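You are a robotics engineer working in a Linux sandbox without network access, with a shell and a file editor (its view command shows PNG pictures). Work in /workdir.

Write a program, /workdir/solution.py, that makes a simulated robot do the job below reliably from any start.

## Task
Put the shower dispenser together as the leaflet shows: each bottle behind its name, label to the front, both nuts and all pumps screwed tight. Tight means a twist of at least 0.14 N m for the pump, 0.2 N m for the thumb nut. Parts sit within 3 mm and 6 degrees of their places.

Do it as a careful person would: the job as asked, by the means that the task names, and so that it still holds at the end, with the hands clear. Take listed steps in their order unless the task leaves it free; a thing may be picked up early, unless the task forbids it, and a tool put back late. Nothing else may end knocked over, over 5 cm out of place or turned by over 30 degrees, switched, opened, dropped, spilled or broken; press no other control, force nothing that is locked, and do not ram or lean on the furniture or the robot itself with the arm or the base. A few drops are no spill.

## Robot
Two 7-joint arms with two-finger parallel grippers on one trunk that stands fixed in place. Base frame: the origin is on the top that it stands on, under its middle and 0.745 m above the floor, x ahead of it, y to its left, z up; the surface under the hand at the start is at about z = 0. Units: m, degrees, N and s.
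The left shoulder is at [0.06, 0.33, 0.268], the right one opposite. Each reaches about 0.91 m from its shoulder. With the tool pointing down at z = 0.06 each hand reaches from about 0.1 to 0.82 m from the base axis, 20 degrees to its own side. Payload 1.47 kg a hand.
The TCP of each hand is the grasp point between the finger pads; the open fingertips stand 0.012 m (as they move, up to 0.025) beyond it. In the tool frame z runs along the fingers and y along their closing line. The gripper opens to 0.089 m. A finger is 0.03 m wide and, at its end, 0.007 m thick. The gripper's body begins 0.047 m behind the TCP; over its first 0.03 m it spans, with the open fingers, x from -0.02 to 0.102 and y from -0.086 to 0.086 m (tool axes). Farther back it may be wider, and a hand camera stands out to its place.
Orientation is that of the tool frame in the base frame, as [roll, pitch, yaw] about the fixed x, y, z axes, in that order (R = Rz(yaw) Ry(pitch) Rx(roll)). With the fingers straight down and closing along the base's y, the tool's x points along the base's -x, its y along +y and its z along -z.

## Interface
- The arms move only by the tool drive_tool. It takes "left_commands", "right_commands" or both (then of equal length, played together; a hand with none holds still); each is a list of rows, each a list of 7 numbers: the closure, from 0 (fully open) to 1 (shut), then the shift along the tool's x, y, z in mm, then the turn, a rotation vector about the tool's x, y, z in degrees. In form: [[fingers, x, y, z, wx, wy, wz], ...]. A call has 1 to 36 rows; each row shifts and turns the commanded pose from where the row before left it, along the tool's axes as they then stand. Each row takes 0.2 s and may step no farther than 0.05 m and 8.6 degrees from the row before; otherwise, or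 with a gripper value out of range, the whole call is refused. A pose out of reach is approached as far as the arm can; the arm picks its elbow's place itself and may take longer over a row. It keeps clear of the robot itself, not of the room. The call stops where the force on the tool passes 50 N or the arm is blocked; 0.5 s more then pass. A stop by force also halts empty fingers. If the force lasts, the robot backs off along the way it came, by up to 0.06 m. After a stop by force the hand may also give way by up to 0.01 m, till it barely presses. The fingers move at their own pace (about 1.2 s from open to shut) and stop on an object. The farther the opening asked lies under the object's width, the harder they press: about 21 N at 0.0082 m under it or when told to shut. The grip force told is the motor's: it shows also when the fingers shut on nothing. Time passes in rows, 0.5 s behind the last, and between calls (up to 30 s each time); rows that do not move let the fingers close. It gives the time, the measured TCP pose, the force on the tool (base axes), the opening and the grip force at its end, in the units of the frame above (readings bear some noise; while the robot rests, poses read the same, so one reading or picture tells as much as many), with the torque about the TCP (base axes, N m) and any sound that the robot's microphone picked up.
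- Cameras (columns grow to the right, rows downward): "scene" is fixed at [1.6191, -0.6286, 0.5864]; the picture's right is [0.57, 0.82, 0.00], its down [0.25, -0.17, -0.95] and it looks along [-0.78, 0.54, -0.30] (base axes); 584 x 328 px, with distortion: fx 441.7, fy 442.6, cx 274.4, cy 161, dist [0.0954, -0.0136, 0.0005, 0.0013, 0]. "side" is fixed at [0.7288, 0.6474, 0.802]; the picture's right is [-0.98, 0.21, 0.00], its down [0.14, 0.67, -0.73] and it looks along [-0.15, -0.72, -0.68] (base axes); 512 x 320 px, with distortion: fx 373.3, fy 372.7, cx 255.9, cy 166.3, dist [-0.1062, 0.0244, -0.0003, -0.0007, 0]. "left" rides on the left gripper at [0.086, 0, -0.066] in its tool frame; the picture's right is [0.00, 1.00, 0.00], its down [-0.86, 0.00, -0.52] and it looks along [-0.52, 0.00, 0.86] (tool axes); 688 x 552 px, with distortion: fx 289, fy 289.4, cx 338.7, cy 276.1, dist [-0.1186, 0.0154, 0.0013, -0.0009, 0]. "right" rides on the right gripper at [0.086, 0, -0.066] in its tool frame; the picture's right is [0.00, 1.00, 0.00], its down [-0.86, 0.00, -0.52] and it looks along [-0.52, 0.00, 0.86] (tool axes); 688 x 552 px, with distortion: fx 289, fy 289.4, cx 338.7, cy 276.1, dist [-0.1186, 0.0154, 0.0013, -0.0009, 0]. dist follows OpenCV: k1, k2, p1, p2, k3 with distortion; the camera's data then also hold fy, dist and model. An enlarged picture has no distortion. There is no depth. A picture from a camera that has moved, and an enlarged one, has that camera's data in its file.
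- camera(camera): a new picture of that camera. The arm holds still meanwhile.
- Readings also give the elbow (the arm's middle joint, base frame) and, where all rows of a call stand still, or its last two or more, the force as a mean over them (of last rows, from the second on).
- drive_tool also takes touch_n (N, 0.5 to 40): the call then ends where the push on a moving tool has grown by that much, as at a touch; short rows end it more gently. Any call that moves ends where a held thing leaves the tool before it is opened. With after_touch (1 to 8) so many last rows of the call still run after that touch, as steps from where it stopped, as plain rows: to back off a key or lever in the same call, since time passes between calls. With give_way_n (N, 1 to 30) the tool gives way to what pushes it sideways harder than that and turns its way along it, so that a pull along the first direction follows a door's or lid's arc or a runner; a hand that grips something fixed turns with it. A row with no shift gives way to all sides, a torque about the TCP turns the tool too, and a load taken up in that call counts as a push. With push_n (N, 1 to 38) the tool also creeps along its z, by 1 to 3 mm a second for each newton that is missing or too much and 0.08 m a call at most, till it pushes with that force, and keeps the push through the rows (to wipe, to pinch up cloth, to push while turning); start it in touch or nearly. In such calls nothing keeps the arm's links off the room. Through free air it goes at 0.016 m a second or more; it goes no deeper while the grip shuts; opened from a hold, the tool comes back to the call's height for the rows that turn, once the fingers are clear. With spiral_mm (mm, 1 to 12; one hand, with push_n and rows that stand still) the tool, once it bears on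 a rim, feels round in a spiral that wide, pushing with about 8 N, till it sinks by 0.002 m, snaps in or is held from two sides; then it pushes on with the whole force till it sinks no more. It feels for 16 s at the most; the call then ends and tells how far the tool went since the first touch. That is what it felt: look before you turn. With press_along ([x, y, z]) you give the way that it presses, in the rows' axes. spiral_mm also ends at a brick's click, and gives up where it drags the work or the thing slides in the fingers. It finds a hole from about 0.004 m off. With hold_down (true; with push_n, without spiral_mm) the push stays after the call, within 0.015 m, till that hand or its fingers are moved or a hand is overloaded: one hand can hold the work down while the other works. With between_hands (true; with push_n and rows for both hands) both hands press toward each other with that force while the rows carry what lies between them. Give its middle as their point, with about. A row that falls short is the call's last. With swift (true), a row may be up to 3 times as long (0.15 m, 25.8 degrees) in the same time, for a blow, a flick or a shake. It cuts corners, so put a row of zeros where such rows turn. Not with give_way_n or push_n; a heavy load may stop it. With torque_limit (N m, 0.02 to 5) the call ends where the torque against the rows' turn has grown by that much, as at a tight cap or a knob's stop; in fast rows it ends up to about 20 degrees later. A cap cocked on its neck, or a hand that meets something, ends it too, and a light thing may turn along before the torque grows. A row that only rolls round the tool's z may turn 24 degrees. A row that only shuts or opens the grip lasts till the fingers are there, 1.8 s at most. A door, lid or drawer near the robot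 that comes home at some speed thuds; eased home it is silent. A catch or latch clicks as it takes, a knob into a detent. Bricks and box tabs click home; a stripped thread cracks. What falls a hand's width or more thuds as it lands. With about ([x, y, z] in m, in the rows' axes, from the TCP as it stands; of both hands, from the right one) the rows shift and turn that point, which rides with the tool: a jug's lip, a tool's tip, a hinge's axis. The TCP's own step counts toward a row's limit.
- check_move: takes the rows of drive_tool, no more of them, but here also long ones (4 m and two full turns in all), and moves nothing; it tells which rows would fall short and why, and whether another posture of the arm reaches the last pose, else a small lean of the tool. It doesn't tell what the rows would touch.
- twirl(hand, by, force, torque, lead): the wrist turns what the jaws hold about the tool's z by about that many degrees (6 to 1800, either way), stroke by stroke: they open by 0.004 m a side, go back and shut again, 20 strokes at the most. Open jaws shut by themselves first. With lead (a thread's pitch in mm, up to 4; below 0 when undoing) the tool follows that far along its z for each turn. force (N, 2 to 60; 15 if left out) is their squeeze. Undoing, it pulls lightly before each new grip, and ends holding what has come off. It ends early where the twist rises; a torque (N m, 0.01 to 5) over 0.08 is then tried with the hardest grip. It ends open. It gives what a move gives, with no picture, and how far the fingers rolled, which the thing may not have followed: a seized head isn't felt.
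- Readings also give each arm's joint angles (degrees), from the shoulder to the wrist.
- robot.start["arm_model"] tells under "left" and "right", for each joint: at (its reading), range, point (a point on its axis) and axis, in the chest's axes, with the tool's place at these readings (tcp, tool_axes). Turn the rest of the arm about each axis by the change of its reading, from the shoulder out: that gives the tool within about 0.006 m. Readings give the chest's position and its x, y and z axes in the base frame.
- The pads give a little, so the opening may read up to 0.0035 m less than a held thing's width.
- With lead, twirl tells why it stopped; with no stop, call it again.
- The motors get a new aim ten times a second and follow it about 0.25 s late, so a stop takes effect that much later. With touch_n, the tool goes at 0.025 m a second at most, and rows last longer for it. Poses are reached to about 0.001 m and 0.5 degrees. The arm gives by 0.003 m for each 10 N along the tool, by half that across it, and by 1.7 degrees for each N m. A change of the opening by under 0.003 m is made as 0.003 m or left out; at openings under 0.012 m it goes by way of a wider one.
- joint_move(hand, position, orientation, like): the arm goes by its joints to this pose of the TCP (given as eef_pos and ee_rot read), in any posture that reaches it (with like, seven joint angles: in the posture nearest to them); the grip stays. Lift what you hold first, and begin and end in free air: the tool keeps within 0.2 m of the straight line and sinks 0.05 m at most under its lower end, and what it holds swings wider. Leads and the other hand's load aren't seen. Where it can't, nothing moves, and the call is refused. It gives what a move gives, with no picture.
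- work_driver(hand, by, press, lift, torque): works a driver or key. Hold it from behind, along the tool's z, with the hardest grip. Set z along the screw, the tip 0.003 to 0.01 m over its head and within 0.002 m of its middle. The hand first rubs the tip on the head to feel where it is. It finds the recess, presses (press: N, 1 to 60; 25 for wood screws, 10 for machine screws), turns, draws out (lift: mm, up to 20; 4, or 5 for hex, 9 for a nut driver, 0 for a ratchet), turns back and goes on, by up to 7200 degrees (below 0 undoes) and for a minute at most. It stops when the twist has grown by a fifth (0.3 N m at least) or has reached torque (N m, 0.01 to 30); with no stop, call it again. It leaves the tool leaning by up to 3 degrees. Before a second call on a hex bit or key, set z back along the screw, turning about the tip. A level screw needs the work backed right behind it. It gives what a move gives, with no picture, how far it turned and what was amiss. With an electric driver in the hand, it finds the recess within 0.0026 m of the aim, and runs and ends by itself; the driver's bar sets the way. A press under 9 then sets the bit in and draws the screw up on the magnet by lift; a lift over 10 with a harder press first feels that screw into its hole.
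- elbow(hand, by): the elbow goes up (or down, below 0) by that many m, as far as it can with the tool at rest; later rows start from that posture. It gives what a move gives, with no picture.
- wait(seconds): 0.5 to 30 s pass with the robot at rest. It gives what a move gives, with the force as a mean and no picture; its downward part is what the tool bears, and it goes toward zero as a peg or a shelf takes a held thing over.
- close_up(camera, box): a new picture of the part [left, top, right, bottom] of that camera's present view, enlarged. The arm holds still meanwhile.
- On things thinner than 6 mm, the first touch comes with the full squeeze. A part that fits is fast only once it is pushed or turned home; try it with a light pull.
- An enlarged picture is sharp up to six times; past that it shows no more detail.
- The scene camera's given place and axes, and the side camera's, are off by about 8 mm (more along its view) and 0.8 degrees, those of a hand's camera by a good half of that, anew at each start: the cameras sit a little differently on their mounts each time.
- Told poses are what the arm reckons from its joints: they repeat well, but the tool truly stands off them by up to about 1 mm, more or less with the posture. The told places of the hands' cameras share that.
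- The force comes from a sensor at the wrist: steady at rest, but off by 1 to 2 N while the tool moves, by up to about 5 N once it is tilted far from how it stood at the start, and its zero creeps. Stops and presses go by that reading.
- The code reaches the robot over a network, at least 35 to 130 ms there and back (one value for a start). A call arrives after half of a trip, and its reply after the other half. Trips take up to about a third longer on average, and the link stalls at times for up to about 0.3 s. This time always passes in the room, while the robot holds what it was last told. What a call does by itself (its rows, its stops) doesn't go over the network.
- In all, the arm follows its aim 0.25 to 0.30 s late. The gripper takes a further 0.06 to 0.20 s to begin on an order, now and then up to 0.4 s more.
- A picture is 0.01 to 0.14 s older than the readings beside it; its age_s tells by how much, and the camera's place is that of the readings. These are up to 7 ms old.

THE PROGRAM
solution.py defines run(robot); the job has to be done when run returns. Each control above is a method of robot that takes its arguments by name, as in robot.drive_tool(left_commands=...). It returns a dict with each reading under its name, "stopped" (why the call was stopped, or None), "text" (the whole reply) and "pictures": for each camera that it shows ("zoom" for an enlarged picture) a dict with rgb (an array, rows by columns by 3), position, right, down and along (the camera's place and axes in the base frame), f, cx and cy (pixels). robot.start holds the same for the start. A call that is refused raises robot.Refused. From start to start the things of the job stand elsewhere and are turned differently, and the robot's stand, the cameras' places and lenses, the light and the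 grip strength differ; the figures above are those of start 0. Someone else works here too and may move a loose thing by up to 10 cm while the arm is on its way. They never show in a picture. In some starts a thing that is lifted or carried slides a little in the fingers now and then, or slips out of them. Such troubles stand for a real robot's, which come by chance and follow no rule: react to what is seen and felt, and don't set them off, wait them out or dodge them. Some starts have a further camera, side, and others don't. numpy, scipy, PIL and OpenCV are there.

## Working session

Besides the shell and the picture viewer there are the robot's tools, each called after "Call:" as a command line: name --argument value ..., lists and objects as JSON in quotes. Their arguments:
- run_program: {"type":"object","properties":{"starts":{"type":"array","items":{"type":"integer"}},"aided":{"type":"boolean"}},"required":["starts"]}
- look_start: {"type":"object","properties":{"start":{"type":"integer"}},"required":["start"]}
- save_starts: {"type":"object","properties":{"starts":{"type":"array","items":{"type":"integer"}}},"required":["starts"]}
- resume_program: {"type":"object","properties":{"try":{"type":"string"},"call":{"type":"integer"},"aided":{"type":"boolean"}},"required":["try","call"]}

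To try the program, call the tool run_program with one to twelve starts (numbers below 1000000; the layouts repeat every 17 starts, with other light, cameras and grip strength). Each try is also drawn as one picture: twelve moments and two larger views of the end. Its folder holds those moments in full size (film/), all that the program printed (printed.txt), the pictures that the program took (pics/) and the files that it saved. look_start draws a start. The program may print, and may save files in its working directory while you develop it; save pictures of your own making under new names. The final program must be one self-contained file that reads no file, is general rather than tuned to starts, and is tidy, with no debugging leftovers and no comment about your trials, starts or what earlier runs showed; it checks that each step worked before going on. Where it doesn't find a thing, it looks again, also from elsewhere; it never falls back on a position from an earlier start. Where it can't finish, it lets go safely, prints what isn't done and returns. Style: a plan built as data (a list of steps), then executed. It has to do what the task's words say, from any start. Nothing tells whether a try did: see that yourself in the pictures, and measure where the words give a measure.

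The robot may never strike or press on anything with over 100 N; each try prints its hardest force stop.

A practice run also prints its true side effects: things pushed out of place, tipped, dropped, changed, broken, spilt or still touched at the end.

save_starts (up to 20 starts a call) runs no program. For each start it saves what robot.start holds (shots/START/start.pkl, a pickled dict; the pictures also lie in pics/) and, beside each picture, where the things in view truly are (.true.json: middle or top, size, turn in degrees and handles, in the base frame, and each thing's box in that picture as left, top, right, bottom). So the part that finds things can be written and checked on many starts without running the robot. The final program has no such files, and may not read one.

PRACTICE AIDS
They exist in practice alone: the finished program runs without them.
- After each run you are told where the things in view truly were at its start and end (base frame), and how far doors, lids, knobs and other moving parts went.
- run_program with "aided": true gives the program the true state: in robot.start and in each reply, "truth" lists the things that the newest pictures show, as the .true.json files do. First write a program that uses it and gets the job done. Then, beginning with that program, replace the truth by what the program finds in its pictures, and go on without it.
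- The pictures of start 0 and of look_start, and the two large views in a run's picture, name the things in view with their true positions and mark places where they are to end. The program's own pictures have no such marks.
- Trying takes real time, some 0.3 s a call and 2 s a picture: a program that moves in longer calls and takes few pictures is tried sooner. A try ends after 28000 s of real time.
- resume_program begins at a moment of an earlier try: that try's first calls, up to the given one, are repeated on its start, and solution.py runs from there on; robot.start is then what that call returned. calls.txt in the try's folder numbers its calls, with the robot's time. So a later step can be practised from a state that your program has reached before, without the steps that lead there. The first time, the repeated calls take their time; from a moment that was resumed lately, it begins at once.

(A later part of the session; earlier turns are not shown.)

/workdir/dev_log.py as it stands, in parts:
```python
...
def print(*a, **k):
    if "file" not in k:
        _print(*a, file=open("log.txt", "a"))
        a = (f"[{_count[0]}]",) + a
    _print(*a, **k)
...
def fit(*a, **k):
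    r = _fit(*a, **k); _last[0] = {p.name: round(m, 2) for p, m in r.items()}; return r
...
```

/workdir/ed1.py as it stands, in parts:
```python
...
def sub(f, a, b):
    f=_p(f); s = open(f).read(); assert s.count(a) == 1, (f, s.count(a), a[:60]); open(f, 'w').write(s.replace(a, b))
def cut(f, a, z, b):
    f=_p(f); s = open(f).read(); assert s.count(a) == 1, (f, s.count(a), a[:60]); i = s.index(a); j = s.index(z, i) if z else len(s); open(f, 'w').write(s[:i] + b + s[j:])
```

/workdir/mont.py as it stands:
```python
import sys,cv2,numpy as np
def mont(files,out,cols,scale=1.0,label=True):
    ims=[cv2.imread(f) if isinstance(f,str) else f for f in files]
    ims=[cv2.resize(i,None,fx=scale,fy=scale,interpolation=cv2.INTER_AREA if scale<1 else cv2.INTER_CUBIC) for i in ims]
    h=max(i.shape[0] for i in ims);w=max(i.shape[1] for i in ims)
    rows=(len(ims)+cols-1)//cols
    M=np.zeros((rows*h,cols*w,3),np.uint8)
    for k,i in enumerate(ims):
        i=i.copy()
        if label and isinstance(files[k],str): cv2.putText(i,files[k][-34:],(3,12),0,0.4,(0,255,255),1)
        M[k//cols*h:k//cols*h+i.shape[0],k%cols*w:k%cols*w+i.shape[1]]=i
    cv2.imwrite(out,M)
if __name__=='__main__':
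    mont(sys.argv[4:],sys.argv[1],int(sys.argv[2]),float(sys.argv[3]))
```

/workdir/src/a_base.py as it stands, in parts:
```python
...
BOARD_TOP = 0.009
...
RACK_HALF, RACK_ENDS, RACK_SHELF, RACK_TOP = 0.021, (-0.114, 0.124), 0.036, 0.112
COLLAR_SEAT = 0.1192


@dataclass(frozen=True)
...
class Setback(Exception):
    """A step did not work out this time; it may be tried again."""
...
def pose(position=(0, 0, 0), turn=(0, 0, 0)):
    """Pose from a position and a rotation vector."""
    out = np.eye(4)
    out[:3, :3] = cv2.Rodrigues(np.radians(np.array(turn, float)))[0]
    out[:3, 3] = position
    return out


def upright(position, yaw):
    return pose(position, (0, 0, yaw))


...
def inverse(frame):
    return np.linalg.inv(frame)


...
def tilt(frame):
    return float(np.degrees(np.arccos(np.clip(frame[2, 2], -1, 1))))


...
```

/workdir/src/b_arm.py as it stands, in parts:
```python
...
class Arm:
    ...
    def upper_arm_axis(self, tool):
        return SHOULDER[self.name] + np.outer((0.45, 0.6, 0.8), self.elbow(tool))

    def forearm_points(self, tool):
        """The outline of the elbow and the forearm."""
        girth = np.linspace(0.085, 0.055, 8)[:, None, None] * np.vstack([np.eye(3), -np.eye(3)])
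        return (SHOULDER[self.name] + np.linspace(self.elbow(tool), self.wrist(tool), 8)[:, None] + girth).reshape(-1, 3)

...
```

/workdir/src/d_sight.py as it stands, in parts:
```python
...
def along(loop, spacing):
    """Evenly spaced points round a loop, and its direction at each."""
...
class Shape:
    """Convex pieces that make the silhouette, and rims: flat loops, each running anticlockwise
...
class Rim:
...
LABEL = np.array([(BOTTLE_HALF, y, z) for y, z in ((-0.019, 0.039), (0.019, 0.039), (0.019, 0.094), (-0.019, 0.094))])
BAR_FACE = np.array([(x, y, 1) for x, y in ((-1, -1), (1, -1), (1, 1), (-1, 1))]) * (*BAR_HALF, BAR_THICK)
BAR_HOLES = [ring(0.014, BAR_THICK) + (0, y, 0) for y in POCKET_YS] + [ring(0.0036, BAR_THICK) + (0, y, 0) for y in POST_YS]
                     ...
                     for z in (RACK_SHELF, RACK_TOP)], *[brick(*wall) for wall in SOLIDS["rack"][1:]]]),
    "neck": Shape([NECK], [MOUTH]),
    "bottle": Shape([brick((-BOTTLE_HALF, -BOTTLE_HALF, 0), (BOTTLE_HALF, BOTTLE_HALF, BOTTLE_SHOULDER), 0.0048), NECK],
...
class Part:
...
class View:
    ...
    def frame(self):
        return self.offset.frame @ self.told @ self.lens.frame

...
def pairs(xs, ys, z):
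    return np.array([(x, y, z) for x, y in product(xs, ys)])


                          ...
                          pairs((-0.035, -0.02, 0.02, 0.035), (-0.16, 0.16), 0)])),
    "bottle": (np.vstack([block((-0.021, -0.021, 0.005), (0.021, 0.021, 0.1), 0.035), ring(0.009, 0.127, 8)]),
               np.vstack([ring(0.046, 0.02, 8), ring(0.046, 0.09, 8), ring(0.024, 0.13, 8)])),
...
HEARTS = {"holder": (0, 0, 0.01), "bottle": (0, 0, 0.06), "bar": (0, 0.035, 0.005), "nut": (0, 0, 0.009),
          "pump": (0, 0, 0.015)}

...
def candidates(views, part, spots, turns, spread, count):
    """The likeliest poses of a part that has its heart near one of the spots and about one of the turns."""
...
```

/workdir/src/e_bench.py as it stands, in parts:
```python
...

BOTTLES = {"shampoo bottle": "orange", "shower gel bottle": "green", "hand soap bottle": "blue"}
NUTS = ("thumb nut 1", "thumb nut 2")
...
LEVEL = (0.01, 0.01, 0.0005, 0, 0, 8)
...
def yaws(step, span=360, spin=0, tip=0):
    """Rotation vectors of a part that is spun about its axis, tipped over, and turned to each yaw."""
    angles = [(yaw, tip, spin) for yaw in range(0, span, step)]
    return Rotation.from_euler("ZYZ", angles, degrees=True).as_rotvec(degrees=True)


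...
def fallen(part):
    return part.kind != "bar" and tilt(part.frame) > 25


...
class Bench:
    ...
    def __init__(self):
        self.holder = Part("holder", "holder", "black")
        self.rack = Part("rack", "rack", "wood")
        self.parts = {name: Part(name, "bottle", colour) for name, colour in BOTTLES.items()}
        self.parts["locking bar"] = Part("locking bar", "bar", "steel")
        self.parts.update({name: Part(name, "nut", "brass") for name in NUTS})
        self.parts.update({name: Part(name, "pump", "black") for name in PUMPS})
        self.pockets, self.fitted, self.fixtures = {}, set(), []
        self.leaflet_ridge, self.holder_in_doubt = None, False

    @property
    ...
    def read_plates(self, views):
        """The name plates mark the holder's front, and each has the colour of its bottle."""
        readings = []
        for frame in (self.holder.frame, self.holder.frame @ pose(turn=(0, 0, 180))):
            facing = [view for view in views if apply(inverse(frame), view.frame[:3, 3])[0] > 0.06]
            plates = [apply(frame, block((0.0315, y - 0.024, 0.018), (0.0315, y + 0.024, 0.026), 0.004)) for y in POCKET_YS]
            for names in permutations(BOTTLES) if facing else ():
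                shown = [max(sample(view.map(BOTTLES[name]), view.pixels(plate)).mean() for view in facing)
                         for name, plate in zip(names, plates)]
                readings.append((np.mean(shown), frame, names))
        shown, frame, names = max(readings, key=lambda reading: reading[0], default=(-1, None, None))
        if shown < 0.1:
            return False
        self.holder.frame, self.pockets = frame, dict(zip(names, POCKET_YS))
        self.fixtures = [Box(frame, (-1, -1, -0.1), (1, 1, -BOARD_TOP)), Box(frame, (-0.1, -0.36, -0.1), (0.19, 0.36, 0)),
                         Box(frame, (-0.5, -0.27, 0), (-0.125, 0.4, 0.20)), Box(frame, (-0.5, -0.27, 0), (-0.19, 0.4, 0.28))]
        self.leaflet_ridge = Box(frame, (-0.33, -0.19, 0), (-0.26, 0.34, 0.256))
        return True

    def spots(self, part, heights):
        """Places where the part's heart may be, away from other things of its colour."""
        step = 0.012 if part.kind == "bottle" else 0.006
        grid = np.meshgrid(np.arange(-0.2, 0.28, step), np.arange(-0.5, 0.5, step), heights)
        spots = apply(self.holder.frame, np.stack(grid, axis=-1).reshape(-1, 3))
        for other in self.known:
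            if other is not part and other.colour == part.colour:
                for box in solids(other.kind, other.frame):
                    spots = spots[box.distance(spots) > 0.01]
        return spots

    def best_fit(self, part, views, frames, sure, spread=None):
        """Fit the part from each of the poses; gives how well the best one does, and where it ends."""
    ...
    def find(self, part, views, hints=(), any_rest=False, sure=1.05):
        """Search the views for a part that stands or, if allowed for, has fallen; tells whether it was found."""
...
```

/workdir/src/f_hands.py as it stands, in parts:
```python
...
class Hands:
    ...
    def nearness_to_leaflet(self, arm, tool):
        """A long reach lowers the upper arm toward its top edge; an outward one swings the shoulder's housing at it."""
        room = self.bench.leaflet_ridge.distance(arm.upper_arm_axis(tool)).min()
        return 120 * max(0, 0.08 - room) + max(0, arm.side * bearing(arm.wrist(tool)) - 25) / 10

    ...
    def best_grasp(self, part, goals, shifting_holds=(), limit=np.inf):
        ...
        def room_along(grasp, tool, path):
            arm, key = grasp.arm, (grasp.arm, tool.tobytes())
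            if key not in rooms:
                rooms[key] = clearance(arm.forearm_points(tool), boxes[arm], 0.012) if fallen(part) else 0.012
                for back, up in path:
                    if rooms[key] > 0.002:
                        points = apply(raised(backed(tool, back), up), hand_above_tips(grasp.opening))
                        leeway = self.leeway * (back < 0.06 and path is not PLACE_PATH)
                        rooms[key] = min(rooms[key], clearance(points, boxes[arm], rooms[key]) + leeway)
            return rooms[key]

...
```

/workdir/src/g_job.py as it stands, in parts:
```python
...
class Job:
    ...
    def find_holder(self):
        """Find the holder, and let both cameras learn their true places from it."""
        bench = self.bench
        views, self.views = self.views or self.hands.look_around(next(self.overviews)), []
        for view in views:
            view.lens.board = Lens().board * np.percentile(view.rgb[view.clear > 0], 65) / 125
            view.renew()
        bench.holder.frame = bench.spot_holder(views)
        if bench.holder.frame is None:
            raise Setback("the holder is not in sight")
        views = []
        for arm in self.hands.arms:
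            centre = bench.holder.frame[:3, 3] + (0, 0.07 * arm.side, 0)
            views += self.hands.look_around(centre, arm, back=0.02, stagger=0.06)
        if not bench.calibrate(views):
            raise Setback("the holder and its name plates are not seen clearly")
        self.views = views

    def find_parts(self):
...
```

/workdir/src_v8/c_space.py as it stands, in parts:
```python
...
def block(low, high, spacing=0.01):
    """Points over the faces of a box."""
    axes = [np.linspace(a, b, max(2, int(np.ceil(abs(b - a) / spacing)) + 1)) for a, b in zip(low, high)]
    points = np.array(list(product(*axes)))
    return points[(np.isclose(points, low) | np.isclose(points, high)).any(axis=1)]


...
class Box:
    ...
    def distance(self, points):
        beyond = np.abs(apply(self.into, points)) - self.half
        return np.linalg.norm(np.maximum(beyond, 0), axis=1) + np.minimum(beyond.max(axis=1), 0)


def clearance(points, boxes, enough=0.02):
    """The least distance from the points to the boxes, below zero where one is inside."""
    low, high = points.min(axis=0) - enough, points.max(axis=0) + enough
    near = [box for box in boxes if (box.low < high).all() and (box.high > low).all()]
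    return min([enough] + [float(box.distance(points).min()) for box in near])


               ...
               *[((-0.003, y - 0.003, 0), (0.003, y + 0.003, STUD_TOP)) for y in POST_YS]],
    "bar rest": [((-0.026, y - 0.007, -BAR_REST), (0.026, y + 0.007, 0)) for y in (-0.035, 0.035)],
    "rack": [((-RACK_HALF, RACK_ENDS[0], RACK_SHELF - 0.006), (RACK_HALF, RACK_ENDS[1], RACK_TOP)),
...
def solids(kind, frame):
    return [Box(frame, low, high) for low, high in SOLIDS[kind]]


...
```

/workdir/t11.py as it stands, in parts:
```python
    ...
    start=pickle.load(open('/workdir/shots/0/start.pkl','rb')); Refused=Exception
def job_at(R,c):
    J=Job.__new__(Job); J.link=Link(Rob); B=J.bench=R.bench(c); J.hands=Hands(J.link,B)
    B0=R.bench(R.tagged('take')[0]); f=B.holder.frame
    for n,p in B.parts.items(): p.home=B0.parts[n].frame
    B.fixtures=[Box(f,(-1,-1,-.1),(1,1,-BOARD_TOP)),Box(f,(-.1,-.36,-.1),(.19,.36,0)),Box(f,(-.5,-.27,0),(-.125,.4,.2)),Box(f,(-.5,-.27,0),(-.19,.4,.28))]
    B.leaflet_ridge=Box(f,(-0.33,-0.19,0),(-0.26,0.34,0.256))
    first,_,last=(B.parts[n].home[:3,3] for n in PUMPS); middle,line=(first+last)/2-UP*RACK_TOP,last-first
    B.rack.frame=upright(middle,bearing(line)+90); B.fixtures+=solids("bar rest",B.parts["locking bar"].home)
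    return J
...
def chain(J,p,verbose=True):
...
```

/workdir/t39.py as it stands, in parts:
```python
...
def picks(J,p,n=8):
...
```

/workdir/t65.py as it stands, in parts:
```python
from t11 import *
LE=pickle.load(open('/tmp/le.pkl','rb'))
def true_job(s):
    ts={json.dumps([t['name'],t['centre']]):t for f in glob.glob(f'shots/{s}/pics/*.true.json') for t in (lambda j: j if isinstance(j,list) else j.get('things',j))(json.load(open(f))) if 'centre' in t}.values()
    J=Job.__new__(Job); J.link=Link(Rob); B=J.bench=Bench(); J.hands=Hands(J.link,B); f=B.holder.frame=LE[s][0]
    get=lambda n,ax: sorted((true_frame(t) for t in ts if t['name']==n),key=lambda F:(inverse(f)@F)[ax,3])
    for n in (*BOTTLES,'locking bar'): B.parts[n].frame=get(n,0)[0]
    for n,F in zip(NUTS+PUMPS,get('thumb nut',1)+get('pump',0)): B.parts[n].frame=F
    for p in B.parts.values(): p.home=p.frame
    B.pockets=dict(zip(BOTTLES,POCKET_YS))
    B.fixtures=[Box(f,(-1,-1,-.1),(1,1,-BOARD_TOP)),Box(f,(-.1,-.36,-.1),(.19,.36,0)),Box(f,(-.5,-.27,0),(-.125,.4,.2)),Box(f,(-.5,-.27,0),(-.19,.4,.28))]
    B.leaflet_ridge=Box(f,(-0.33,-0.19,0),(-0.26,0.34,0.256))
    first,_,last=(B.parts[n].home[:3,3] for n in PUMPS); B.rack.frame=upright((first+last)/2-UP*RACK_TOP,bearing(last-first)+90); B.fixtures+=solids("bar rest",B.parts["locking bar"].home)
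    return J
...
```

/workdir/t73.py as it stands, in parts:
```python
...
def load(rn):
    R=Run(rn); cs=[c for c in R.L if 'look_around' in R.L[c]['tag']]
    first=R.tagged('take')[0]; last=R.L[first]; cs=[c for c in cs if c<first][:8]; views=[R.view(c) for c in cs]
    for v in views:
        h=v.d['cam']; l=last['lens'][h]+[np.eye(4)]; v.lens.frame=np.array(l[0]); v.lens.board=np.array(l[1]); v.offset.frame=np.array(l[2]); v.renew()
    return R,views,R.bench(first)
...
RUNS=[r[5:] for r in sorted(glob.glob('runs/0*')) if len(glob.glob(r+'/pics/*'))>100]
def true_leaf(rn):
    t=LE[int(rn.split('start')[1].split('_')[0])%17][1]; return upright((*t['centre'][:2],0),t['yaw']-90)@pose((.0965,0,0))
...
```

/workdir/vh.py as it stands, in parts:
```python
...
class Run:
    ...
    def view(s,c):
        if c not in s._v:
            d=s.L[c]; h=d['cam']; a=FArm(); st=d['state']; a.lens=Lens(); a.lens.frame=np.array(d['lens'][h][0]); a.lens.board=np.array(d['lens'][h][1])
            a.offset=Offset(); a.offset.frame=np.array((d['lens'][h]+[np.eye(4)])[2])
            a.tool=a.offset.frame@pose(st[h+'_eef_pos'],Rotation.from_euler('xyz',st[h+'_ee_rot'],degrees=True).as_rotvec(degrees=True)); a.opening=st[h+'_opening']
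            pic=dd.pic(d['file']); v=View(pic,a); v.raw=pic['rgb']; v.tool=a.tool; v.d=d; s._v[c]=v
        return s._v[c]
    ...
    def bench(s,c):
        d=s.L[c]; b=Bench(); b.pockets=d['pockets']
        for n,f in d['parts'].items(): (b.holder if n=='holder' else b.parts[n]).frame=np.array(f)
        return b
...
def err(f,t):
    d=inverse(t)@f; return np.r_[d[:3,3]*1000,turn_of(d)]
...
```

View /workdir/v/u.png

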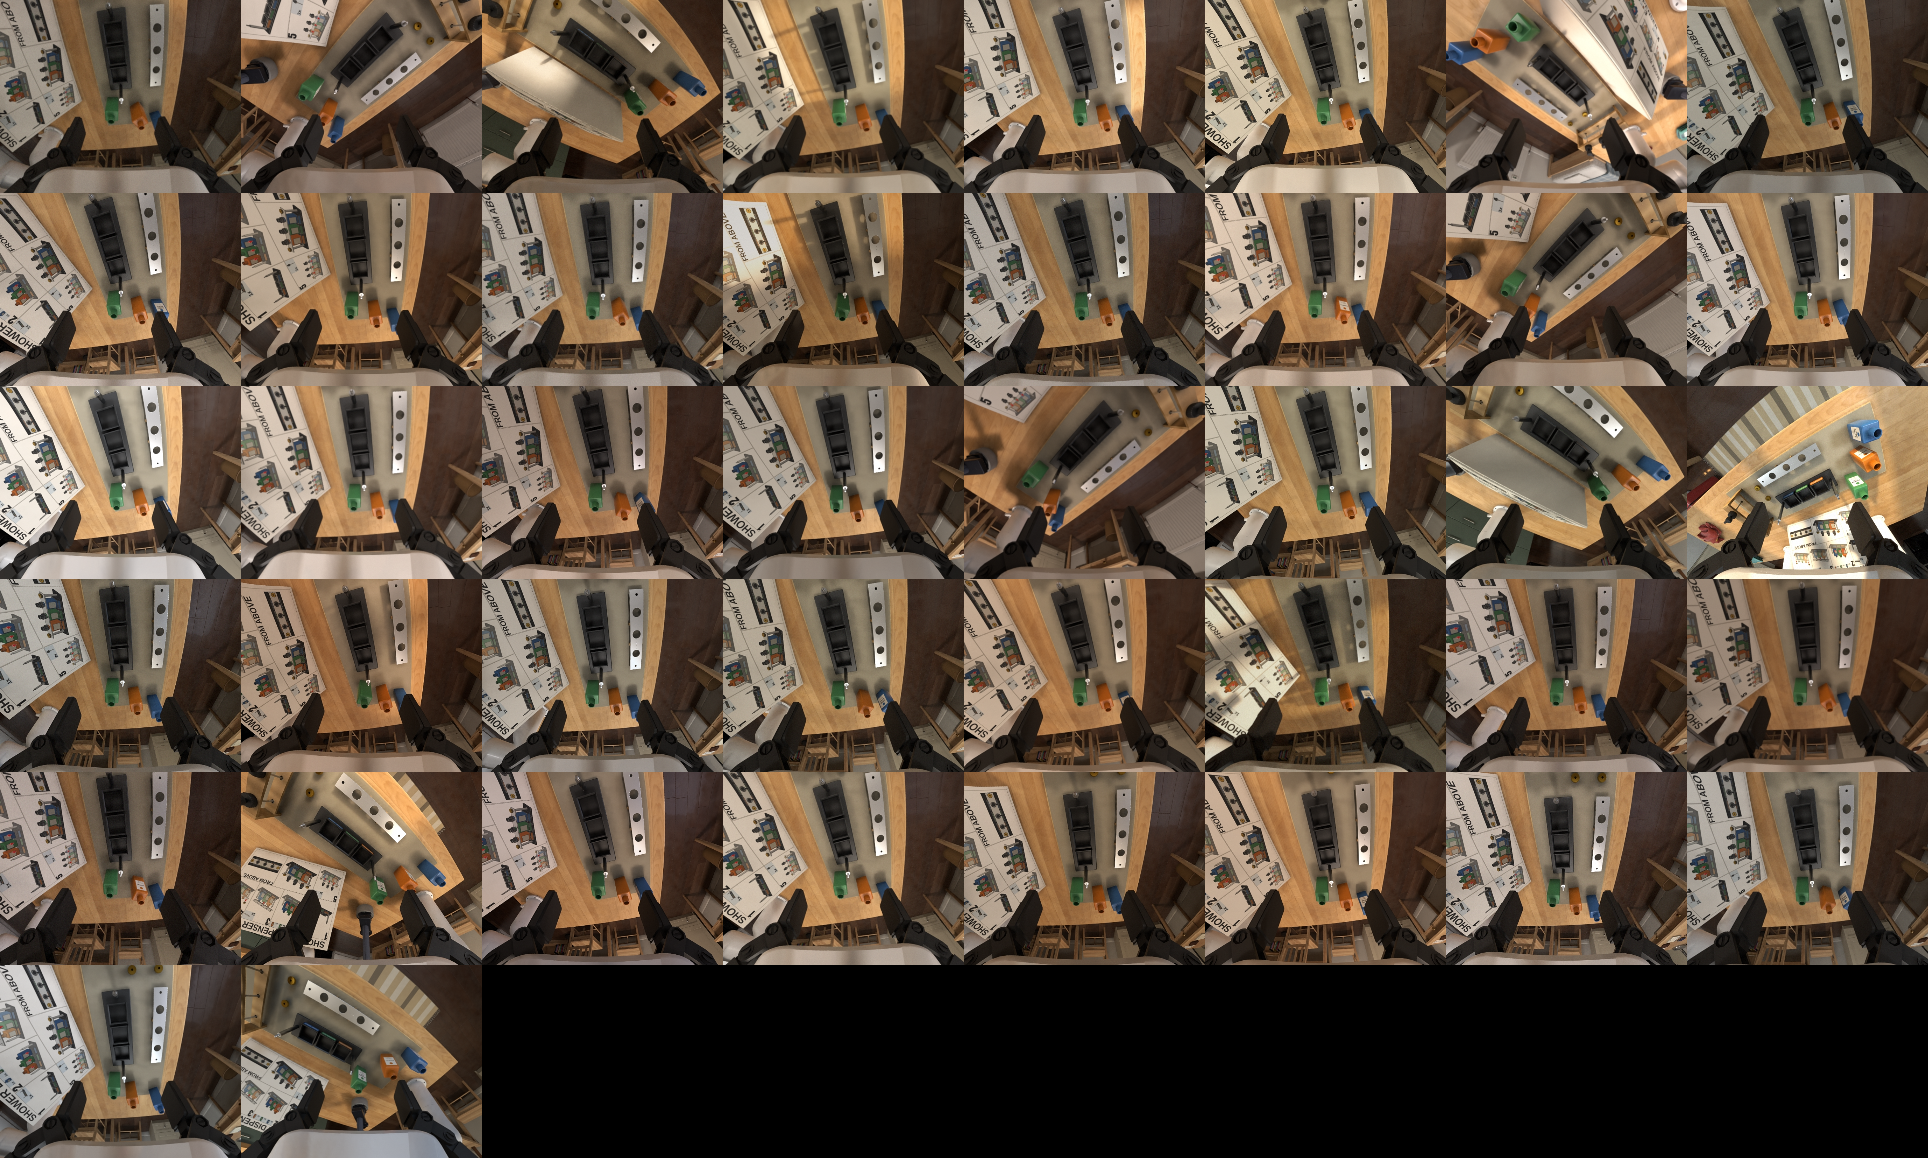

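```bash
cd /workdir && cp -r src src_v9 && cat ed1.py && cat > e22.py <<'EOF'
from ed1 import *
sub('a_base','''COLLAR_SEAT = 0.1192
''','''COLLAR_SEAT = 0.1192
LEAFLET_HALF, LEAFLET_HEIGHT, LEAFLET_LEAN = 0.21, 0.30, 30
''')
sub('c_space','''    "bar rest": [''','''    "leaflet": [((-0.17, -LEAFLET_HALF - 0.01, -0.1), (0.01, LEAFLET_HALF + 0.01, LEAFLET_HEIGHT + 0.005))],
    "bar rest": [''')
sub('d_sight','''BAR_FACE = ''','''SHEET = np.array([(0, y, z) for y, z in ((-1, 0), (1, 0), (1, 1), (-1, 1))]) * (0, LEAFLET_HALF, LEAFLET_HEIGHT)
BAR_FACE = ''')
sub('d_sight','''    "neck": Shape(''','''    "leaflet": Shape([np.vstack([SHEET, SHEET - (0.003, 0, 0)])], [Rim(SHEET, (1, 0, 0))], silhouette=False),
    "neck": Shape(''')
sub('d_sight','''    "bottle": (np.vstack([block((-0.021''','''    "leaflet": (block((0, -0.2, 0.01), (0, 0.2, 0.29), 0.06), along(1.15 * SHEET - (0, 0, 0.02), 0.05)[0]),
    "bottle": (np.vstack([block((-0.021''')
sub('d_sight','''          "pump": (0, 0, 0.015)}''','''          "pump": (0, 0, 0.015), "leaflet": (0, 0, 0.13)}''')
EOF
python e22.py && cat > t74.py <<'EOF'
from t73 import *
seen=set()
for rn in RUNS:
    s=int(rn.split('start')[1].split('_')[0])
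    if s in seen: continue
    try: R,views,B=load(rn)
    except Exception as e: continue
    seen.add(s); t0=time.process_time()
    leaflet=Part("leaflet","leaflet","pale"); out=[]
    spots=pairs(np.arange(0.1,0.8,0.02),np.arange(-0.5,0.5,0.02),0.118)
    for leaflet.frame in candidates(views,leaflet,spots,yaws(10,tip=-LEAFLET_LEAN),(0.015,0.015,0,0,0,4),3):
        e0=err(leaflet.frame@pose(turn=(0,30,0)),true_leaf(rn))
        m=fit(views,{leaflet:LEVEL},[B.holder],reaches=(20,12,8,5,3))[leaflet]
        out.append((round(m,2),e0[[0,1,5]].round().tolist(),err(leaflet.frame@pose(turn=(0,30,0)),true_leaf(rn))[[0,1,2,5]].round(1).tolist()))
    print(rn,s%17,out,round(time.process_time()-t0,1),flush=True)
EOF
python t74.py
```

```text
import re,os
def _p(f): return f if os.path.exists(f) else f'/workdir/src/{f}.py'
def sub(f, a, b):
    f=_p(f); s = open(f).read(); assert s.count(a) == 1, (f, s.count(a), a[:60]); open(f, 'w').write(s.replace(a, b))
def cut(f, a, z, b):
    f=_p(f); s = open(f).read(); assert s.count(a) == 1, (f, s.count(a), a[:60]); i = s.index(a); j = s.index(z, i) if z else len(s); open(f, 'w').write(s[:i] + b + s[j:])
036_start19 2 [(0.95, [6.0, -1.0, 0.0], [-0.1, -0.8, 5.8, -0.1]), (0.95, [-1.0, 9.0, 2.0], [-0.1, -0.8, 5.8, -0.1]), (0.95, [1.0, 4.0, 2.0], [-0.1, -0.8, 5.8, -0.1])] 6.0
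036_start23 6 [(0.93, [1.0, 5.0, 0.0], [-0.6, 1.1, 7.2, 0.4]), (0.54, [1.0, -66.0, -7.0], [-0.4, -27.6, 7.1, 0.5]), (0.93, [1.0, 5.0, 0.0], [-0.6, 1.1, 7.2, 0.4])] 7.3
036_start32 15 [(0.15, [641.0, 107.0, -178.0], [642.3, 107.0, 5.4, -179.9]), (0.0, [689.0, 112.0, 3.0], [689.1, 112.2, 5.4, 3.3]), (0.1, [658.0, 119.0, 175.0], [660.1, 105.7, 5.5, 171.3])] 6.0
036_start4 4 [(0.92, [6.0, -1.0, 1.0], [-0.3, 0.6, 6.2, 0.2]), (0.92, [6.0, -2.0, -0.0], [-0.3, 0.6, 6.2, 0.2]), (0.92, [16.0, 19.0, 8.0], [-0.3, 0.7, 6.1, 0.2])] 5.8
037_start47 13 [(0.94, [5.0, 1.0, -0.0], [0.4, -1.0, 5.8, 0.1]), (0.94, [6.0, 0.0, 0.0], [0.4, -1.0, 5.8, 0.1]), (0.94, [4.0, 25.0, 7.0], [0.4, -1.0, 5.8, 0.1])] 6.7
037_start48 14 [(0.9, [5.0, -3.0, 0.0], [-0.3, 0.3, 5.7, -0.1]), (0.9, [5.0, -3.0, 1.0], [-0.3, 0.3, 5.7, -0.1]), (0.9, [4.0, -1.0, -0.0], [-0.3, 0.3, 5.7, -0.1])] 6.5
037_start49 15 [(0.02, [699.0, -5.0, -100.0], [693.7, -26.1, 5.4, -108.3]), (0.41, [644.0, 91.0, -174.0], [634.3, 93.4, 5.4, -179.5]), (0.0, [645.0, 60.0, 5.0], [645.5, 59.9, 5.4, 5.1])] 6.7
037_start50 16 [(0.94, [2.0, -0.0, 0.0], [0.7, 0.1, 5.6, 0.4]), (0.94, [-2.0, 1.0, 0.0], [0.7, 0.1, 5.6, 0.4]), (0.94, [4.0, -2.0, -0.0], [0.7, 0.1, 5.6, 0.4])] 5.5
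037_start51 0 [(0.89, [4.0, -4.0, 1.0], [-0.2, 0.0, 6.1, 0.4]), (0.89, [2.0, -4.0, 0.0], [-0.2, 0.0, 6.1, 0.4]), (0.89, [-3.0, -63.0, -14.0], [-0.2, -0.0, 6.1, 0.4])] 6.0
037_start52 1 [(0.93, [-4.0, 1.0, 0.0], [-0.4, -1.0, 6.0, -0.4]), (0.93, [-2.0, -2.0, -0.0], [-0.4, -1.0, 6.0, -0.4]), (0.93, [-2.0, -0.0, 0.0], [-0.4, -1.0, 6.0, -0.4])] 5.4
037_start53 2 [(0.93, [-1.0, 10.0, 1.0], [-0.5, -0.8, 6.2, -0.1]), (0.93, [-5.0, 19.0, 3.0], [-0.5, -0.8, 6.2, -0.1]), (0.05, [-133.0, 207.0, 59.0], [-133.5, 211.1, 5.4, 57.7])] 5.6
037_start54 3 [(0.9, [-4.0, -0.0, 0.0], [-0.5, 1.0, 5.9, 0.1]), (0.9, [4.0, 3.0, -0.0], [-0.5, 1.0, 5.9, 0.1]), (0.9, [3.0, 2.0, -0.0], [-0.5, 1.0, 5.9, 0.1])] 6.2
042_start55 4 [(0.88, [5.0, -2.0, 1.0], [-0.7, 0.7, 6.3, 0.5]), (0.88, [20.0, 23.0, 11.0], [-0.7, 0.7, 6.4, 0.5]), (0.07, [-91.0, -274.0, -38.0], [-94.1, -274.5, 5.4, -37.3])] 5.8
042_start56 5 [(0.92, [-4.0, 0.0, -1.0], [0.3, 0.4, 5.4, 0.1]), (0.92, [-4.0, 2.0, -1.0], [0.3, 0.4, 5.4, 0.1]), (0.92, [-4.0, 2.0, -1.0], [0.3, 0.4, 5.4, 0.1])] 6.6
042_start57 6 [(0.94, [-1.0, -6.0, -1.0], [-0.2, 0.1, 5.8, 0.5]), (0.94, [-2.0, -36.0, -2.0], [-0.2, 0.1, 5.8, 0.5]), (0.94, [-3.0, -5.0, -0.0], [-0.2, 0.1, 5.8, 0.5])] 6.9
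042_start58 7 [(0.83, [-7.0, -4.0, -1.0], [-0.3, 0.1, 5.3, -0.2]), (0.83, [-6.0, -5.0, -1.0], [-0.3, 0.1, 5.3, -0.2]), (0.83, [-6.0, -5.0, -1.0], [-0.3, 0.1, 5.3, -0.2])] 5.4
042_start59 8 [(0.87, [-2.0, 1.0, 2.0], [-0.1, 0.4, 5.5, 0.2]), (0.87, [1.0, 0.0, 2.0], [-0.1, 0.4, 5.5, 0.2]), (0.87, [-2.0, 1.0, 2.0], [-0.1, 0.4, 5.5, 0.2])] 6.2
042_start60 9 [(0.87, [5.0, -3.0, -1.0], [0.8, -0.6, 5.1, -0.8]), (0.87, [5.0, -4.0, -1.0], [0.8, -0.7, 5.1, -0.8]), (0.87, [-2.0, 19.0, 1.0], [0.8, -0.6, 5.1, -0.8])] 4.4
042_start61 10 [(0.94, [2.0, -1.0, -0.0], [-0.1, -0.2, 5.5, 0.2]), (0.6, [5.0, -59.0, -1.0], [0.2, -57.8, 5.5, 0.2]), (0.94, [-3.0, 8.0, 2.0], [-0.1, -0.2, 5.5, 0.2])] 4.3
042_start62 11 [(0.9, [-3.0, -3.0, -1.0], [-0.3, 0.5, 6.4, 0.4]), (0.9, [-2.0, -33.0, -2.0], [-0.3, 0.5, 6.4, 0.4]), (0.9, [-4.0, -3.0, -1.0], [-0.3, 0.5, 6.4, 0.4])] 5.4
043_start63 12 [(0.94, [5.0, -4.0, 0.0], [-0.7, -0.6, 6.4, -0.3]), (0.94, [5.0, -4.0, -0.0], [-0.7, -0.6, 6.4, -0.3]), (0.94, [5.0, -2.0, -0.0], [-0.7, -0.6, 6.4, -0.3])] 6.7
043_start64 13 [(0.94, [0.0, -4.0, -1.0], [0.5, -0.6, 5.5, -0.0]), (0.94, [-3.0, 1.0, -0.0], [0.5, -0.6, 5.5, -0.0]), (0.57, [2.0, 54.0, 2.0], [0.6, 42.4, 5.5, -0.0])] 6.7
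043_start66 15 [(0.08, [639.0, 45.0, -164.0], [635.1, 66.0, 5.4, -173.1]), (0.19, [629.0, 126.0, 179.0], [639.9, 106.9, 5.4, -179.9]), (0.19, [628.0, 125.0, 179.0], [639.9, 106.9, 5.4, -179.9])] 5.3
043_start67 16 [(0.85, [4.0, -6.0, -2.0], [0.6, 1.2, 4.9, 0.4]), (0.85, [4.0, 1.0, -0.0], [0.6, 1.2, 4.9, 0.4]), (0.85, [4.0, -1.0, -0.0], [0.6, 1.2, 4.9, 0.4])] 5.3
043_start69 1 [(0.94, [-2.0, 1.0, -0.0], [-0.5, -0.9, 6.6, -0.4]), (0.94, [-1.0, -1.0, -1.0], [-0.5, -0.9, 6.6, -0.4]), (0.94, [-1.0, 0.0, -0.0], [-0.5, -0.9, 6.6, -0.4])] 5.1
043_start71 3 [(0.9, [-10.0, -3.0, -1.0], [-0.4, 1.6, 5.8, 0.2]), (0.89, [2.0, -4.0, -1.0], [-0.3, 1.6, 5.8, 0.2]), (0.89, [-2.0, -0.0, 0.0], [-0.4, 1.6, 5.8, 0.2])] 7.0
043_start77 9 [(0.91, [3.0, 0.0, -1.0], [-0.9, -0.5, 6.0, -0.2]), (0.91, [3.0, 0.0, -1.0], [-0.9, -0.5, 6.0, -0.2]), (0.57, [2.0, -55.0, -2.0], [-1.2, -57.5, 5.7, -0.2])] 4.8
043_start78 10 [(0.93, [-3.0, 1.0, -1.0], [0.1, 0.8, 5.8, 0.0]), (0.93, [-1.0, 8.0, -0.0], [0.1, 0.8, 5.8, 0.0]), (0.62, [3.0, -58.0, -1.0], [0.1, -56.6, 5.8, 0.0])] 5.6
044_start8 8 [(0.89, [5.0, -1.0, 1.0], [0.4, 0.8, 5.9, -0.2]), (0.89, [5.0, -2.0, 0.0], [0.4, 0.8, 5.9, -0.2]), (0.08, [-48.0, 218.0, 38.0], [-66.6, 220.5, 5.4, 38.1])] 5.7
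045_start102 0 [(0.87, [-3.0, 4.0, 1.0], [0.1, 0.6, 5.9, 0.3]), (0.87, [-2.0, 3.0, 1.0], [0.1, 0.6, 5.9, 0.3]), (0.87, [-5.0, -27.0, -3.0], [0.1, 0.6, 5.9, 0.3])] 6.0
045_start103 1 [(0.94, [2.0, -2.0, -1.0], [0.1, -0.2, 6.0, -0.4]), (0.94, [3.0, -4.0, -2.0], [0.1, -0.2, 6.0, -0.4]), (0.93, [2.0, -2.0, -1.0], [0.1, -0.2, 6.0, -0.4])] 5.8
045_start104 2 [(0.94, [3.0, -2.0, -1.0], [-0.3, -0.2, 6.1, -0.2]), (0.94, [4.0, -2.0, -1.0], [-0.3, -0.2, 6.1, -0.2]), (0.94, [5.0, -2.0, -1.0], [-0.3, -0.2, 6.1, -0.2])] 5.8
045_start107 5 [(0.94, [2.0, 4.0, -1.0], [0.1, 0.1, 7.1, 0.0]), (0.94, [4.0, 1.0, 0.0], [0.1, 0.1, 7.1, 0.0]), (0.94, [4.0, -2.0, 0.0], [0.1, 0.1, 7.1, 0.0])] 6.1
045_start108 6 [(0.8, [-3.0, -3.0, 1.0], [0.1, 0.4, 6.1, 0.3]), (0.8, [3.0, -67.0, -10.0], [0.0, 0.3, 6.1, 0.3]), (0.79, [-4.0, -2.0, 1.0], [0.1, 0.3, 6.1, 0.3])] 6.7
045_start115 13 [(0.94, [7.0, -2.0, -0.0], [0.5, -0.2, 6.0, -0.2]), (0.94, [7.0, -3.0, 0.0], [0.5, -0.2, 6.0, -0.2]), (0.94, [1.0, -3.0, -1.0], [0.5, -0.2, 6.0, -0.2])] 5.9
045_start116 14 [(0.9, [0.0, -3.0, 2.0], [-0.4, -0.8, 5.5, -0.1]), (0.9, [2.0, -4.0, 2.0], [-0.4, -0.8, 5.5, -0.1]), (0.9, [3.0, -4.0, 1.0], [-0.4, -0.8, 5.5, -0.1])] 5.4
046_start109 7 [(0.81, [-3.0, -1.0, 0.0], [-0.6, 0.4, 5.4, -0.1]), (0.81, [-3.0, 0.0, 1.0], [-0.6, 0.4, 5.4, -0.1]), (0.81, [4.0, -39.0, -12.0], [-0.6, 0.4, 5.4, -0.1])] 6.9
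046_start110 8 [(0.87, [-5.0, 21.0, 3.0], [-1.0, 0.1, 6.1, -0.0]), (0.87, [4.0, -4.0, 1.0], [-1.0, 0.0, 6.1, -0.0]), (0.87, [-1.0, -53.0, -13.0], [-1.0, 0.0, 6.1, -0.1])] 5.8
046_start111 9 [(0.88, [4.0, -4.0, -0.0], [-0.6, -0.2, 6.0, -0.4]), (0.88, [-1.0, -29.0, -2.0], [-0.6, -0.2, 6.0, -0.4]), (0.88, [5.0, -3.0, 0.0], [-0.6, -0.2, 6.0, -0.4])] 5.7
046_start112 10 [(0.93, [-6.0, -2.0, -2.0], [-0.4, -0.5, 6.2, 0.1]), (0.59, [-2.0, -61.0, 1.0], [-0.3, -58.0, 6.2, 0.1]), (0.93, [-5.0, -3.0, -2.0], [-0.4, -0.5, 6.2, 0.1])] 5.3
046_start113 11 [(0.88, [5.0, -3.0, 0.0], [0.1, 0.9, 5.9, 0.4]), (0.88, [-2.0, -29.0, -2.0], [0.1, 0.9, 5.9, 0.4]), (0.88, [6.0, -3.0, 1.0], [0.1, 0.9, 5.9, 0.4])] 6.1
046_start114 12 [(0.93, [1.0, -4.0, -1.0], [-0.3, -0.6, 5.6, -0.2]), (0.93, [3.0, 0.0, -0.0], [-0.3, -0.6, 5.6, -0.2]), (0.93, [1.0, -1.0, -0.0], [-0.3, -0.6, 5.6, -0.2])] 6.2
```

```bash
cd /workdir && cat t65.py && python t65.py > /tmp/before.txt; cat > e23.py <<'EOF'
from ed1 import *
sub('e_bench','''        self.pockets, self.fitted, self.fixtures = {}, set(), []
        self.leaflet_ridge, self.holder_in_doubt = None, False
''','''        self.pockets, self.fitted, self.fixtures, self.leaflet = {}, set(), [], []
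        self.holder_in_doubt = False
''')
cut('e_bench','''        self.fixtures = [Box(frame, (-1, -1, -0.1)''','''    def spots(self''','''        return True

    def note_fixtures(self, views):
        """The table, the board and the leaflet. Unless that is seen standing, all behind the board counts as taken."""
        frame, leaflet = self.holder.frame, Part("leaflet", "leaflet", "pale")
        spots = pairs(np.arange(0.1, 0.8, 0.02), np.arange(-0.5, 0.5, 0.02), 0.118)
        for leaflet.frame in candidates(views, leaflet, spots, yaws(10, tip=-LEAFLET_LEAN), (0.015, 0.015, 0, 0, 0, 4), 3):
            if fit(views, {leaflet: LEVEL}, [self.holder], reaches=(20, 12, 8, 5, 3))[leaflet] > 0.72:
                self.leaflet = solids("leaflet", leaflet.frame)
                break
        self.fixtures = [Box(frame, (-1, -1, -0.1), (1, 1, -BOARD_TOP)), Box(frame, (-0.1, -0.36, -0.1), (0.19, 0.36, 0))]
        self.fixtures += self.leaflet or [Box(frame, (-0.5, -0.27, 0), (x, 0.4, z)) for x, z in ((-0.125, 0.2), (-0.19, 0.28))]

''')
sub('g_job','''            raise Setback("the holder and its name plates are not seen clearly")
''','''            raise Setback("the holder and its name plates are not seen clearly")
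        bench.note_fixtures(views)
''')
sub('f_hands','''        room = self.bench.leaflet_ridge.distance(arm.upper_arm_axis(tool)).min()
        return 120 * max(0, 0.08 - room) + max''','''        room = clearance(arm.upper_arm_axis(tool), self.bench.leaflet, 0.072)
        return 120 * (0.072 - room) + max''')
sub('t11.py','''    B.leaflet_ridge=Box(f,(-0.33,-0.19,0),(-0.26,0.34,0.256))
''','''    true_leaflet(B,int(R.name.split('start')[1].split('_')[0]))
''')
sub('t11.py','''def job_at(''','''LE=pickle.load(open('/tmp/le.pkl','rb'))
def true_leaflet(B,s):
    t=LE[s%17][1]
    if not t['tilt'] and not os.environ.get('OLD'):
        B.leaflet=solids('leaflet',upright((*t['centre'][:2],0),t['yaw']-90)@pose((.0965,0,.006),(0,-30,0))); B.fixtures=B.fixtures[:2]+B.leaflet+B.fixtures[4:]
def job_at(''')
EOF
python e23.py; cat /tmp/before.txt
```

```text
from t11 import *
LE=pickle.load(open('/tmp/le.pkl','rb'))
def true_job(s):
    ts={json.dumps([t['name'],t['centre']]):t for f in glob.glob(f'shots/{s}/pics/*.true.json') for t in (lambda j: j if isinstance(j,list) else j.get('things',j))(json.load(open(f))) if 'centre' in t}.values()
    J=Job.__new__(Job); J.link=Link(Rob); B=J.bench=Bench(); J.hands=Hands(J.link,B); f=B.holder.frame=LE[s][0]
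    get=lambda n,ax: sorted((true_frame(t) for t in ts if t['name']==n),key=lambda F:(inverse(f)@F)[ax,3])
    for n in (*BOTTLES,'locking bar'): B.parts[n].frame=get(n,0)[0]
    for n,F in zip(NUTS+PUMPS,get('thumb nut',1)+get('pump',0)): B.parts[n].frame=F
    for p in B.parts.values(): p.home=p.frame
    B.pockets=dict(zip(BOTTLES,POCKET_YS))
    B.fixtures=[Box(f,(-1,-1,-.1),(1,1,-BOARD_TOP)),Box(f,(-.1,-.36,-.1),(.19,.36,0)),Box(f,(-.5,-.27,0),(-.125,.4,.2)),Box(f,(-.5,-.27,0),(-.19,.4,.28))]
    B.leaflet_ridge=Box(f,(-0.33,-0.19,0),(-0.26,0.34,0.256))
    first,_,last=(B.parts[n].home[:3,3] for n in PUMPS); B.rack.frame=upright((first+last)/2-UP*RACK_TOP,bearing(last-first)+90); B.fixtures+=solids("bar rest",B.parts["locking bar"].home)
    return J
def ridge(s,arm,tool):
    l=LE[s][1]; edge=apply(upright(l['centre'][:2]+[0],l['yaw']-90),np.linspace((-.03,-.21,.265),(-.03,.21,.265),43))
    return round(1000*np.linalg.norm((SHOULDER[arm.name]+np.linspace(0,1,21)[:,None]*arm.elbow(tool))[:,None]-edge,axis=2).min())
if __name__=='__main__':
  for s in range(17):
    res=[]
    for old in (1,0):
        J=true_job(s); B=J.bench; out=[]
        if old: B.leaflet_ridge=Box(np.eye(4),(5,5,5),(6,6,6))
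        for p in B.parts.values():
            g=J.hands.best_grasp(p,[B.goal(p)])
            out.append('NONE' if not g else f"{g.arm.name[0]}{leant(g.place):.0f}:{min(ridge(s,g.arm,t) for t in (p.frame@g.hold,g.place))}"); p.frame=B.goal(p)
        res.append(out)
    print(s,' '.join(a if a==b else f'[{a}>{b}]' for a,b in zip(*res)))
0 r0:217 r0:207 r0:191 r0:115 l10:122 l10:137 l0:122 l0:139 l0:149
1 r0:316 r0:284 r0:234 l0:97 l10:116 l10:132 l0:147 l0:149 l0:132
2 r0:228 r0:206 r0:171 l0:86 l10:91 l10:119 l0:134 l0:139 l0:125
3 r0:144 r0:137 r0:125 r0:87 l10:151 l10:161 l0:149 l0:170 l0:178
4 r0:174 r0:165 r0:152 r0:111 l10:119 l10:139 l0:133 l0:150 l0:153
5 r0:274 r0:246 r0:203 l0:94 l10:98 l10:130 l0:144 l0:148 l0:131
6 r0:451 l0:172 r0:398 r0:417 l0:131 l10:98 l0:160 l0:141 l10:122
7 r0:160 r0:149 r0:131 [l0:86>r0:83] l0:113 l10:132 l0:127 l0:139 l0:142
8 r0:182 r0:172 r0:158 r0:106 l10:117 l10:127 l0:117 l0:133 l0:140
9 r0:187 r0:177 r0:161 l0:83 l10:90 l10:114 l0:113 l0:120 l0:121
10 r0:168 r0:163 r0:154 r0:133 [r10:100>r10:103] l20:100 l0:133 l0:145 l0:147
11 r0:250 r0:232 r0:205 [l0:72>r0:121] l0:101 l10:118 l0:123 l0:132 l0:125
12 r0:538 l0:133 r0:482 r0:506 [l10:77>l10:81] l0:108 l0:128 l0:117 l10:101
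13 r0:228 r0:218 r0:201 r0:163 [r20:113>l20:124] l10:138 l0:143 l0:155 l0:146
14 r0:209 r0:198 r0:182 r0:127 r0:82 [l10:85>l10:89] l0:107 l0:121 l0:123
15 r0:164 r0:204 r20:145 l0:368 l0:328 l10:386 l0:353 l0:375 l0:388
16 r0:141 r0:136 r0:129 r0:86 r0:76 l0:153 l10:160 l0:172 l0:193
```

```bash
cd /workdir && python - <<'EOF'
from ed1 import *
sub('f_hands','''clearance(arm.forearm_points(tool), boxes[arm], 0.012) if fallen(part) else 0.012''','''clearance(arm.forearm_points(tool), boxes[arm], 0.012)''')
sub('t65.py','''    B.leaflet_ridge=Box(f,(-0.33,-0.19,0),(-0.26,0.34,0.256))
''','''    true_leaflet(B,s)
''')
sub('t65.py','''    for old in (1,0):''','''    for old in (0,0):''')
EOF
python t65.py; cat > t75.py <<'EOF'
from t39 import *
for run,name,c in [('045_start103','shower gel bottle',142),('045_start116','shower gel bottle',84)]:
    R=Run(run); cs=[k for k in R.L if k<=c][-4:]; J=job_at(R,cs[-1]); p=J.bench.parts[name]
    print(J.bench.find(p,[R.view(c) for c in cs],[],True))
    print(run,name,(inverse(J.bench.holder.frame)@p.frame)[:3]*100,round(tilt(p.frame))); picks(J,p,3); chain(J,p)
EOF
python t75.py
```

```text
0 r0:217 r0:207 r0:191 r0:115 l10:122 l10:137 l0:122 l0:139 l0:149
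1 r0:316 r0:284 r0:234 l0:97 l10:116 l10:132 l0:147 l0:149 l0:132
2 r0:228 r0:206 r0:171 l0:86 l10:91 l10:119 l0:134 l0:139 l0:125
3 r0:144 r0:137 r0:125 r0:87 l10:151 l10:161 l0:149 l0:170 l0:178
4 r0:174 r0:165 r0:152 r0:111 l10:119 l10:139 l0:133 l0:150 l0:153
5 r0:274 r0:246 r0:203 l0:94 l10:98 l10:130 l0:144 l0:148 l0:131
6 r0:451 r0:432 r0:398 r0:417 l0:131 l10:98 l0:160 l0:141 l10:122
7 r0:160 r0:149 r0:131 l0:86 l0:113 l10:132 l0:127 l0:139 l0:142
8 r0:182 r0:172 r0:158 r0:106 l10:117 l10:127 l0:117 l0:133 l0:140
9 r0:187 r0:177 r0:161 l0:83 l10:90 l10:114 l0:113 l0:120 l0:121
10 r0:168 r0:163 r0:154 r0:133 r10:100 l20:100 l0:133 l0:145 l0:147
11 r0:250 r0:232 r0:205 r0:121 l0:101 l10:118 l0:123 l0:132 l0:125
12 r0:538 r0:517 r0:482 r0:506 l10:85 l0:108 l0:128 l0:117 l10:101
13 r0:228 r0:218 r0:201 r0:163 r20:113 l10:138 l0:143 l0:155 l0:146
14 r0:209 r0:198 r0:182 r0:127 r0:82 l10:85 l0:107 l0:121 l0:123
15 r0:164 r0:204 r20:145 l0:368 l0:328 l10:386 l0:353 l0:375 l0:388
16 r0:141 r0:136 r0:129 r0:86 r0:76 l0:153 l10:160 l0:172 l0:193
True
045_start103 shower gel bottle [[  1.8 -49.9 -86.6 -13.6]
 [ -0.1  86.6 -49.9 -21.1]
 [100.    1.    1.5   1.6]] 89
   (20.0, 'l', 24, 0.0, 'yaw', 30, [-0.0, 59.0], 'fore', -45)
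   (20.0, 'l', 24, 0.0, 'yaw', 30, [0.0, 44.0], 'fore', -39)
   (20.0, 'l', 24, 0.0, 'yaw', 30, [-0.0, 29.0], 'fore', -34)
    r cost 0.5 goal tilt 89 at [   2. -210.] lean 1@179->1@-170 spare 0.08 0.20 0.024 4 s
    r cost 3.4 goal tilt 0 at [ -50. -240.] lean 29@10->60@-113 spare 0.04 0.14 0.024 0 s
    final r cost 0.7 goal tilt 0 at [0. 0.] lean 0@-22->0@36 spare 0.26 0.09
True
045_start116 shower gel bottle [[ 38.1  -8.  -92.1  -7.1]
 [-92.4   0.9 -38.3 -11.9]
 [  3.9  99.7  -7.    2.6]] 94
   (20.0, 'l', 50, 1.6, 'yaw', -157, [0.0, -5.0], 'fore', 20)
   (20.0, 'l', 50, 1.5, 'yaw', -157, [-0.0, -0.0], 'fore', 20)
   (20.0, 'r', 50, 2.1, 'yaw', 23, [-0.0, 25.0], 'fore', 20)
    r cost 1.6 goal tilt 94 at [ -13.6 -192.5] lean 10@-3->10@44 spare 0.15 0.21 0.05 7 s
    r cost 2.2 goal tilt 0 at [ -50. -280.] lean 34@52->60@-127 spare 0.09 0.12 0.024 0 s
    final r cost 0.2 goal tilt 0 at [0. 0.] lean 0@-3->0@-102 spare 0.23 0.15
```

```bash
cd /workdir && cat dev_drop.py dev_nopump.py dev_noscrew.py; cat falls.py
```

```text
# ==== dev only: stage falls by opening the fingers on the way
DROP = {"bottle": 0.25, "bar": 0.4, "nut": 0.4, "pump": 0.7}
_carry = Hands.carry; _dropped = set(); _rng = [None]
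def _staged(self):
    grasp = self.grasp; arm = grasp.arm
    if _rng[0] is None: _rng[0] = np.random.default_rng(int(abs(arm.link.robot.start["left_eef_pos"][0] * 1e4 + arm.link.robot.start["right_eef_pos"][1] * 1e6)))
    if grasp.part.name in _dropped: return _carry(self)
    _dropped.add(grasp.part.name)
    if _rng[0].random() > DROP[grasp.part.kind]: return _carry(self)
    row = int(_rng[0].integers(2, 10)); calls = [0]; plain = arm.drive
    def drive(rows, **o):
        calls[0] += 1
        if calls[0] != 2: return plain(rows, **o)
        k = min(row, max(0, len(rows) - 3)); wide = float(1 - (HANDLES[grasp.part.kind].width + 0.008) / FULL_OPENING)
        rows = np.array(rows[:k + 3], float)
        commands = [[1.0 if i < k else wide, *(r[:3] * 1000).tolist(), *r[3:].tolist()] for i, r in enumerate(rows)][-36:]
        arm.run("drive_tool", **{f"{arm.name}_commands": commands})
        del arm.drive
        arm.grip(HANDLES[grasp.part.kind].width + 0.012); arm.grip()
        print("STAGED FALL of", grasp.part.name, np.round(arm.position, 3).tolist())
        return "the held thing left the tool"
    arm.drive = drive
    try: return _carry(self)
    finally: arm.__dict__.pop("drive", None)
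Hands.carry = _staged
ATTEMPTS = 7
_carry_out = carry_out
def carry_out(job, title, *a):
    ok = _carry_out(job, title, *a)
    if not ok: print("GAVE UP", title)
    return ok or not title.startswith(("find", "stand", "lay"))
DROP.update({"bottle": 0.6, "bar": 0.3, "nut": 0.95, "pump": 0})
PLAN = [s for s in PLAN if "pump" not in s[0]]
PLAN = [s for s in PLAN if s[1] not in (Job.screw, Job.inspect)]
import sys,re
for run in sys.argv[1:]:
    print('=====',run); on=False; last=None; n=0
    for l in open(f'runs/{run}/log.txt'):
        l=l.rstrip(); m=re.match(r'(\d+) ',l)
        if m: n=int(m.group(1))
        if 'STAGED' in l or 'left the tool;' in l and m: on=True; cur=None
        if l.startswith('  # STEP'):
            t=l[9:]
            if on and cur is None: cur=t
            elif on and t!=cur: on=False; print('   -> next step at',n)
            continue
        if not on or m or l.startswith('NOTE heard') or 'left the tool' in l: continue
        if 'follow_holder' in l: continue
        l=re.sub(r"\{'[^']*': ([\d.]+)\}",r'\1',l).replace('  # ','').replace(', ',' ').replace('.0 ',' ').replace('-0 ','0 ')
        l=re.sub(r'^(stand|set|lay) [^:]*:','!!',l)
        if l!=last: print(n,l[:130])
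        last=l
```

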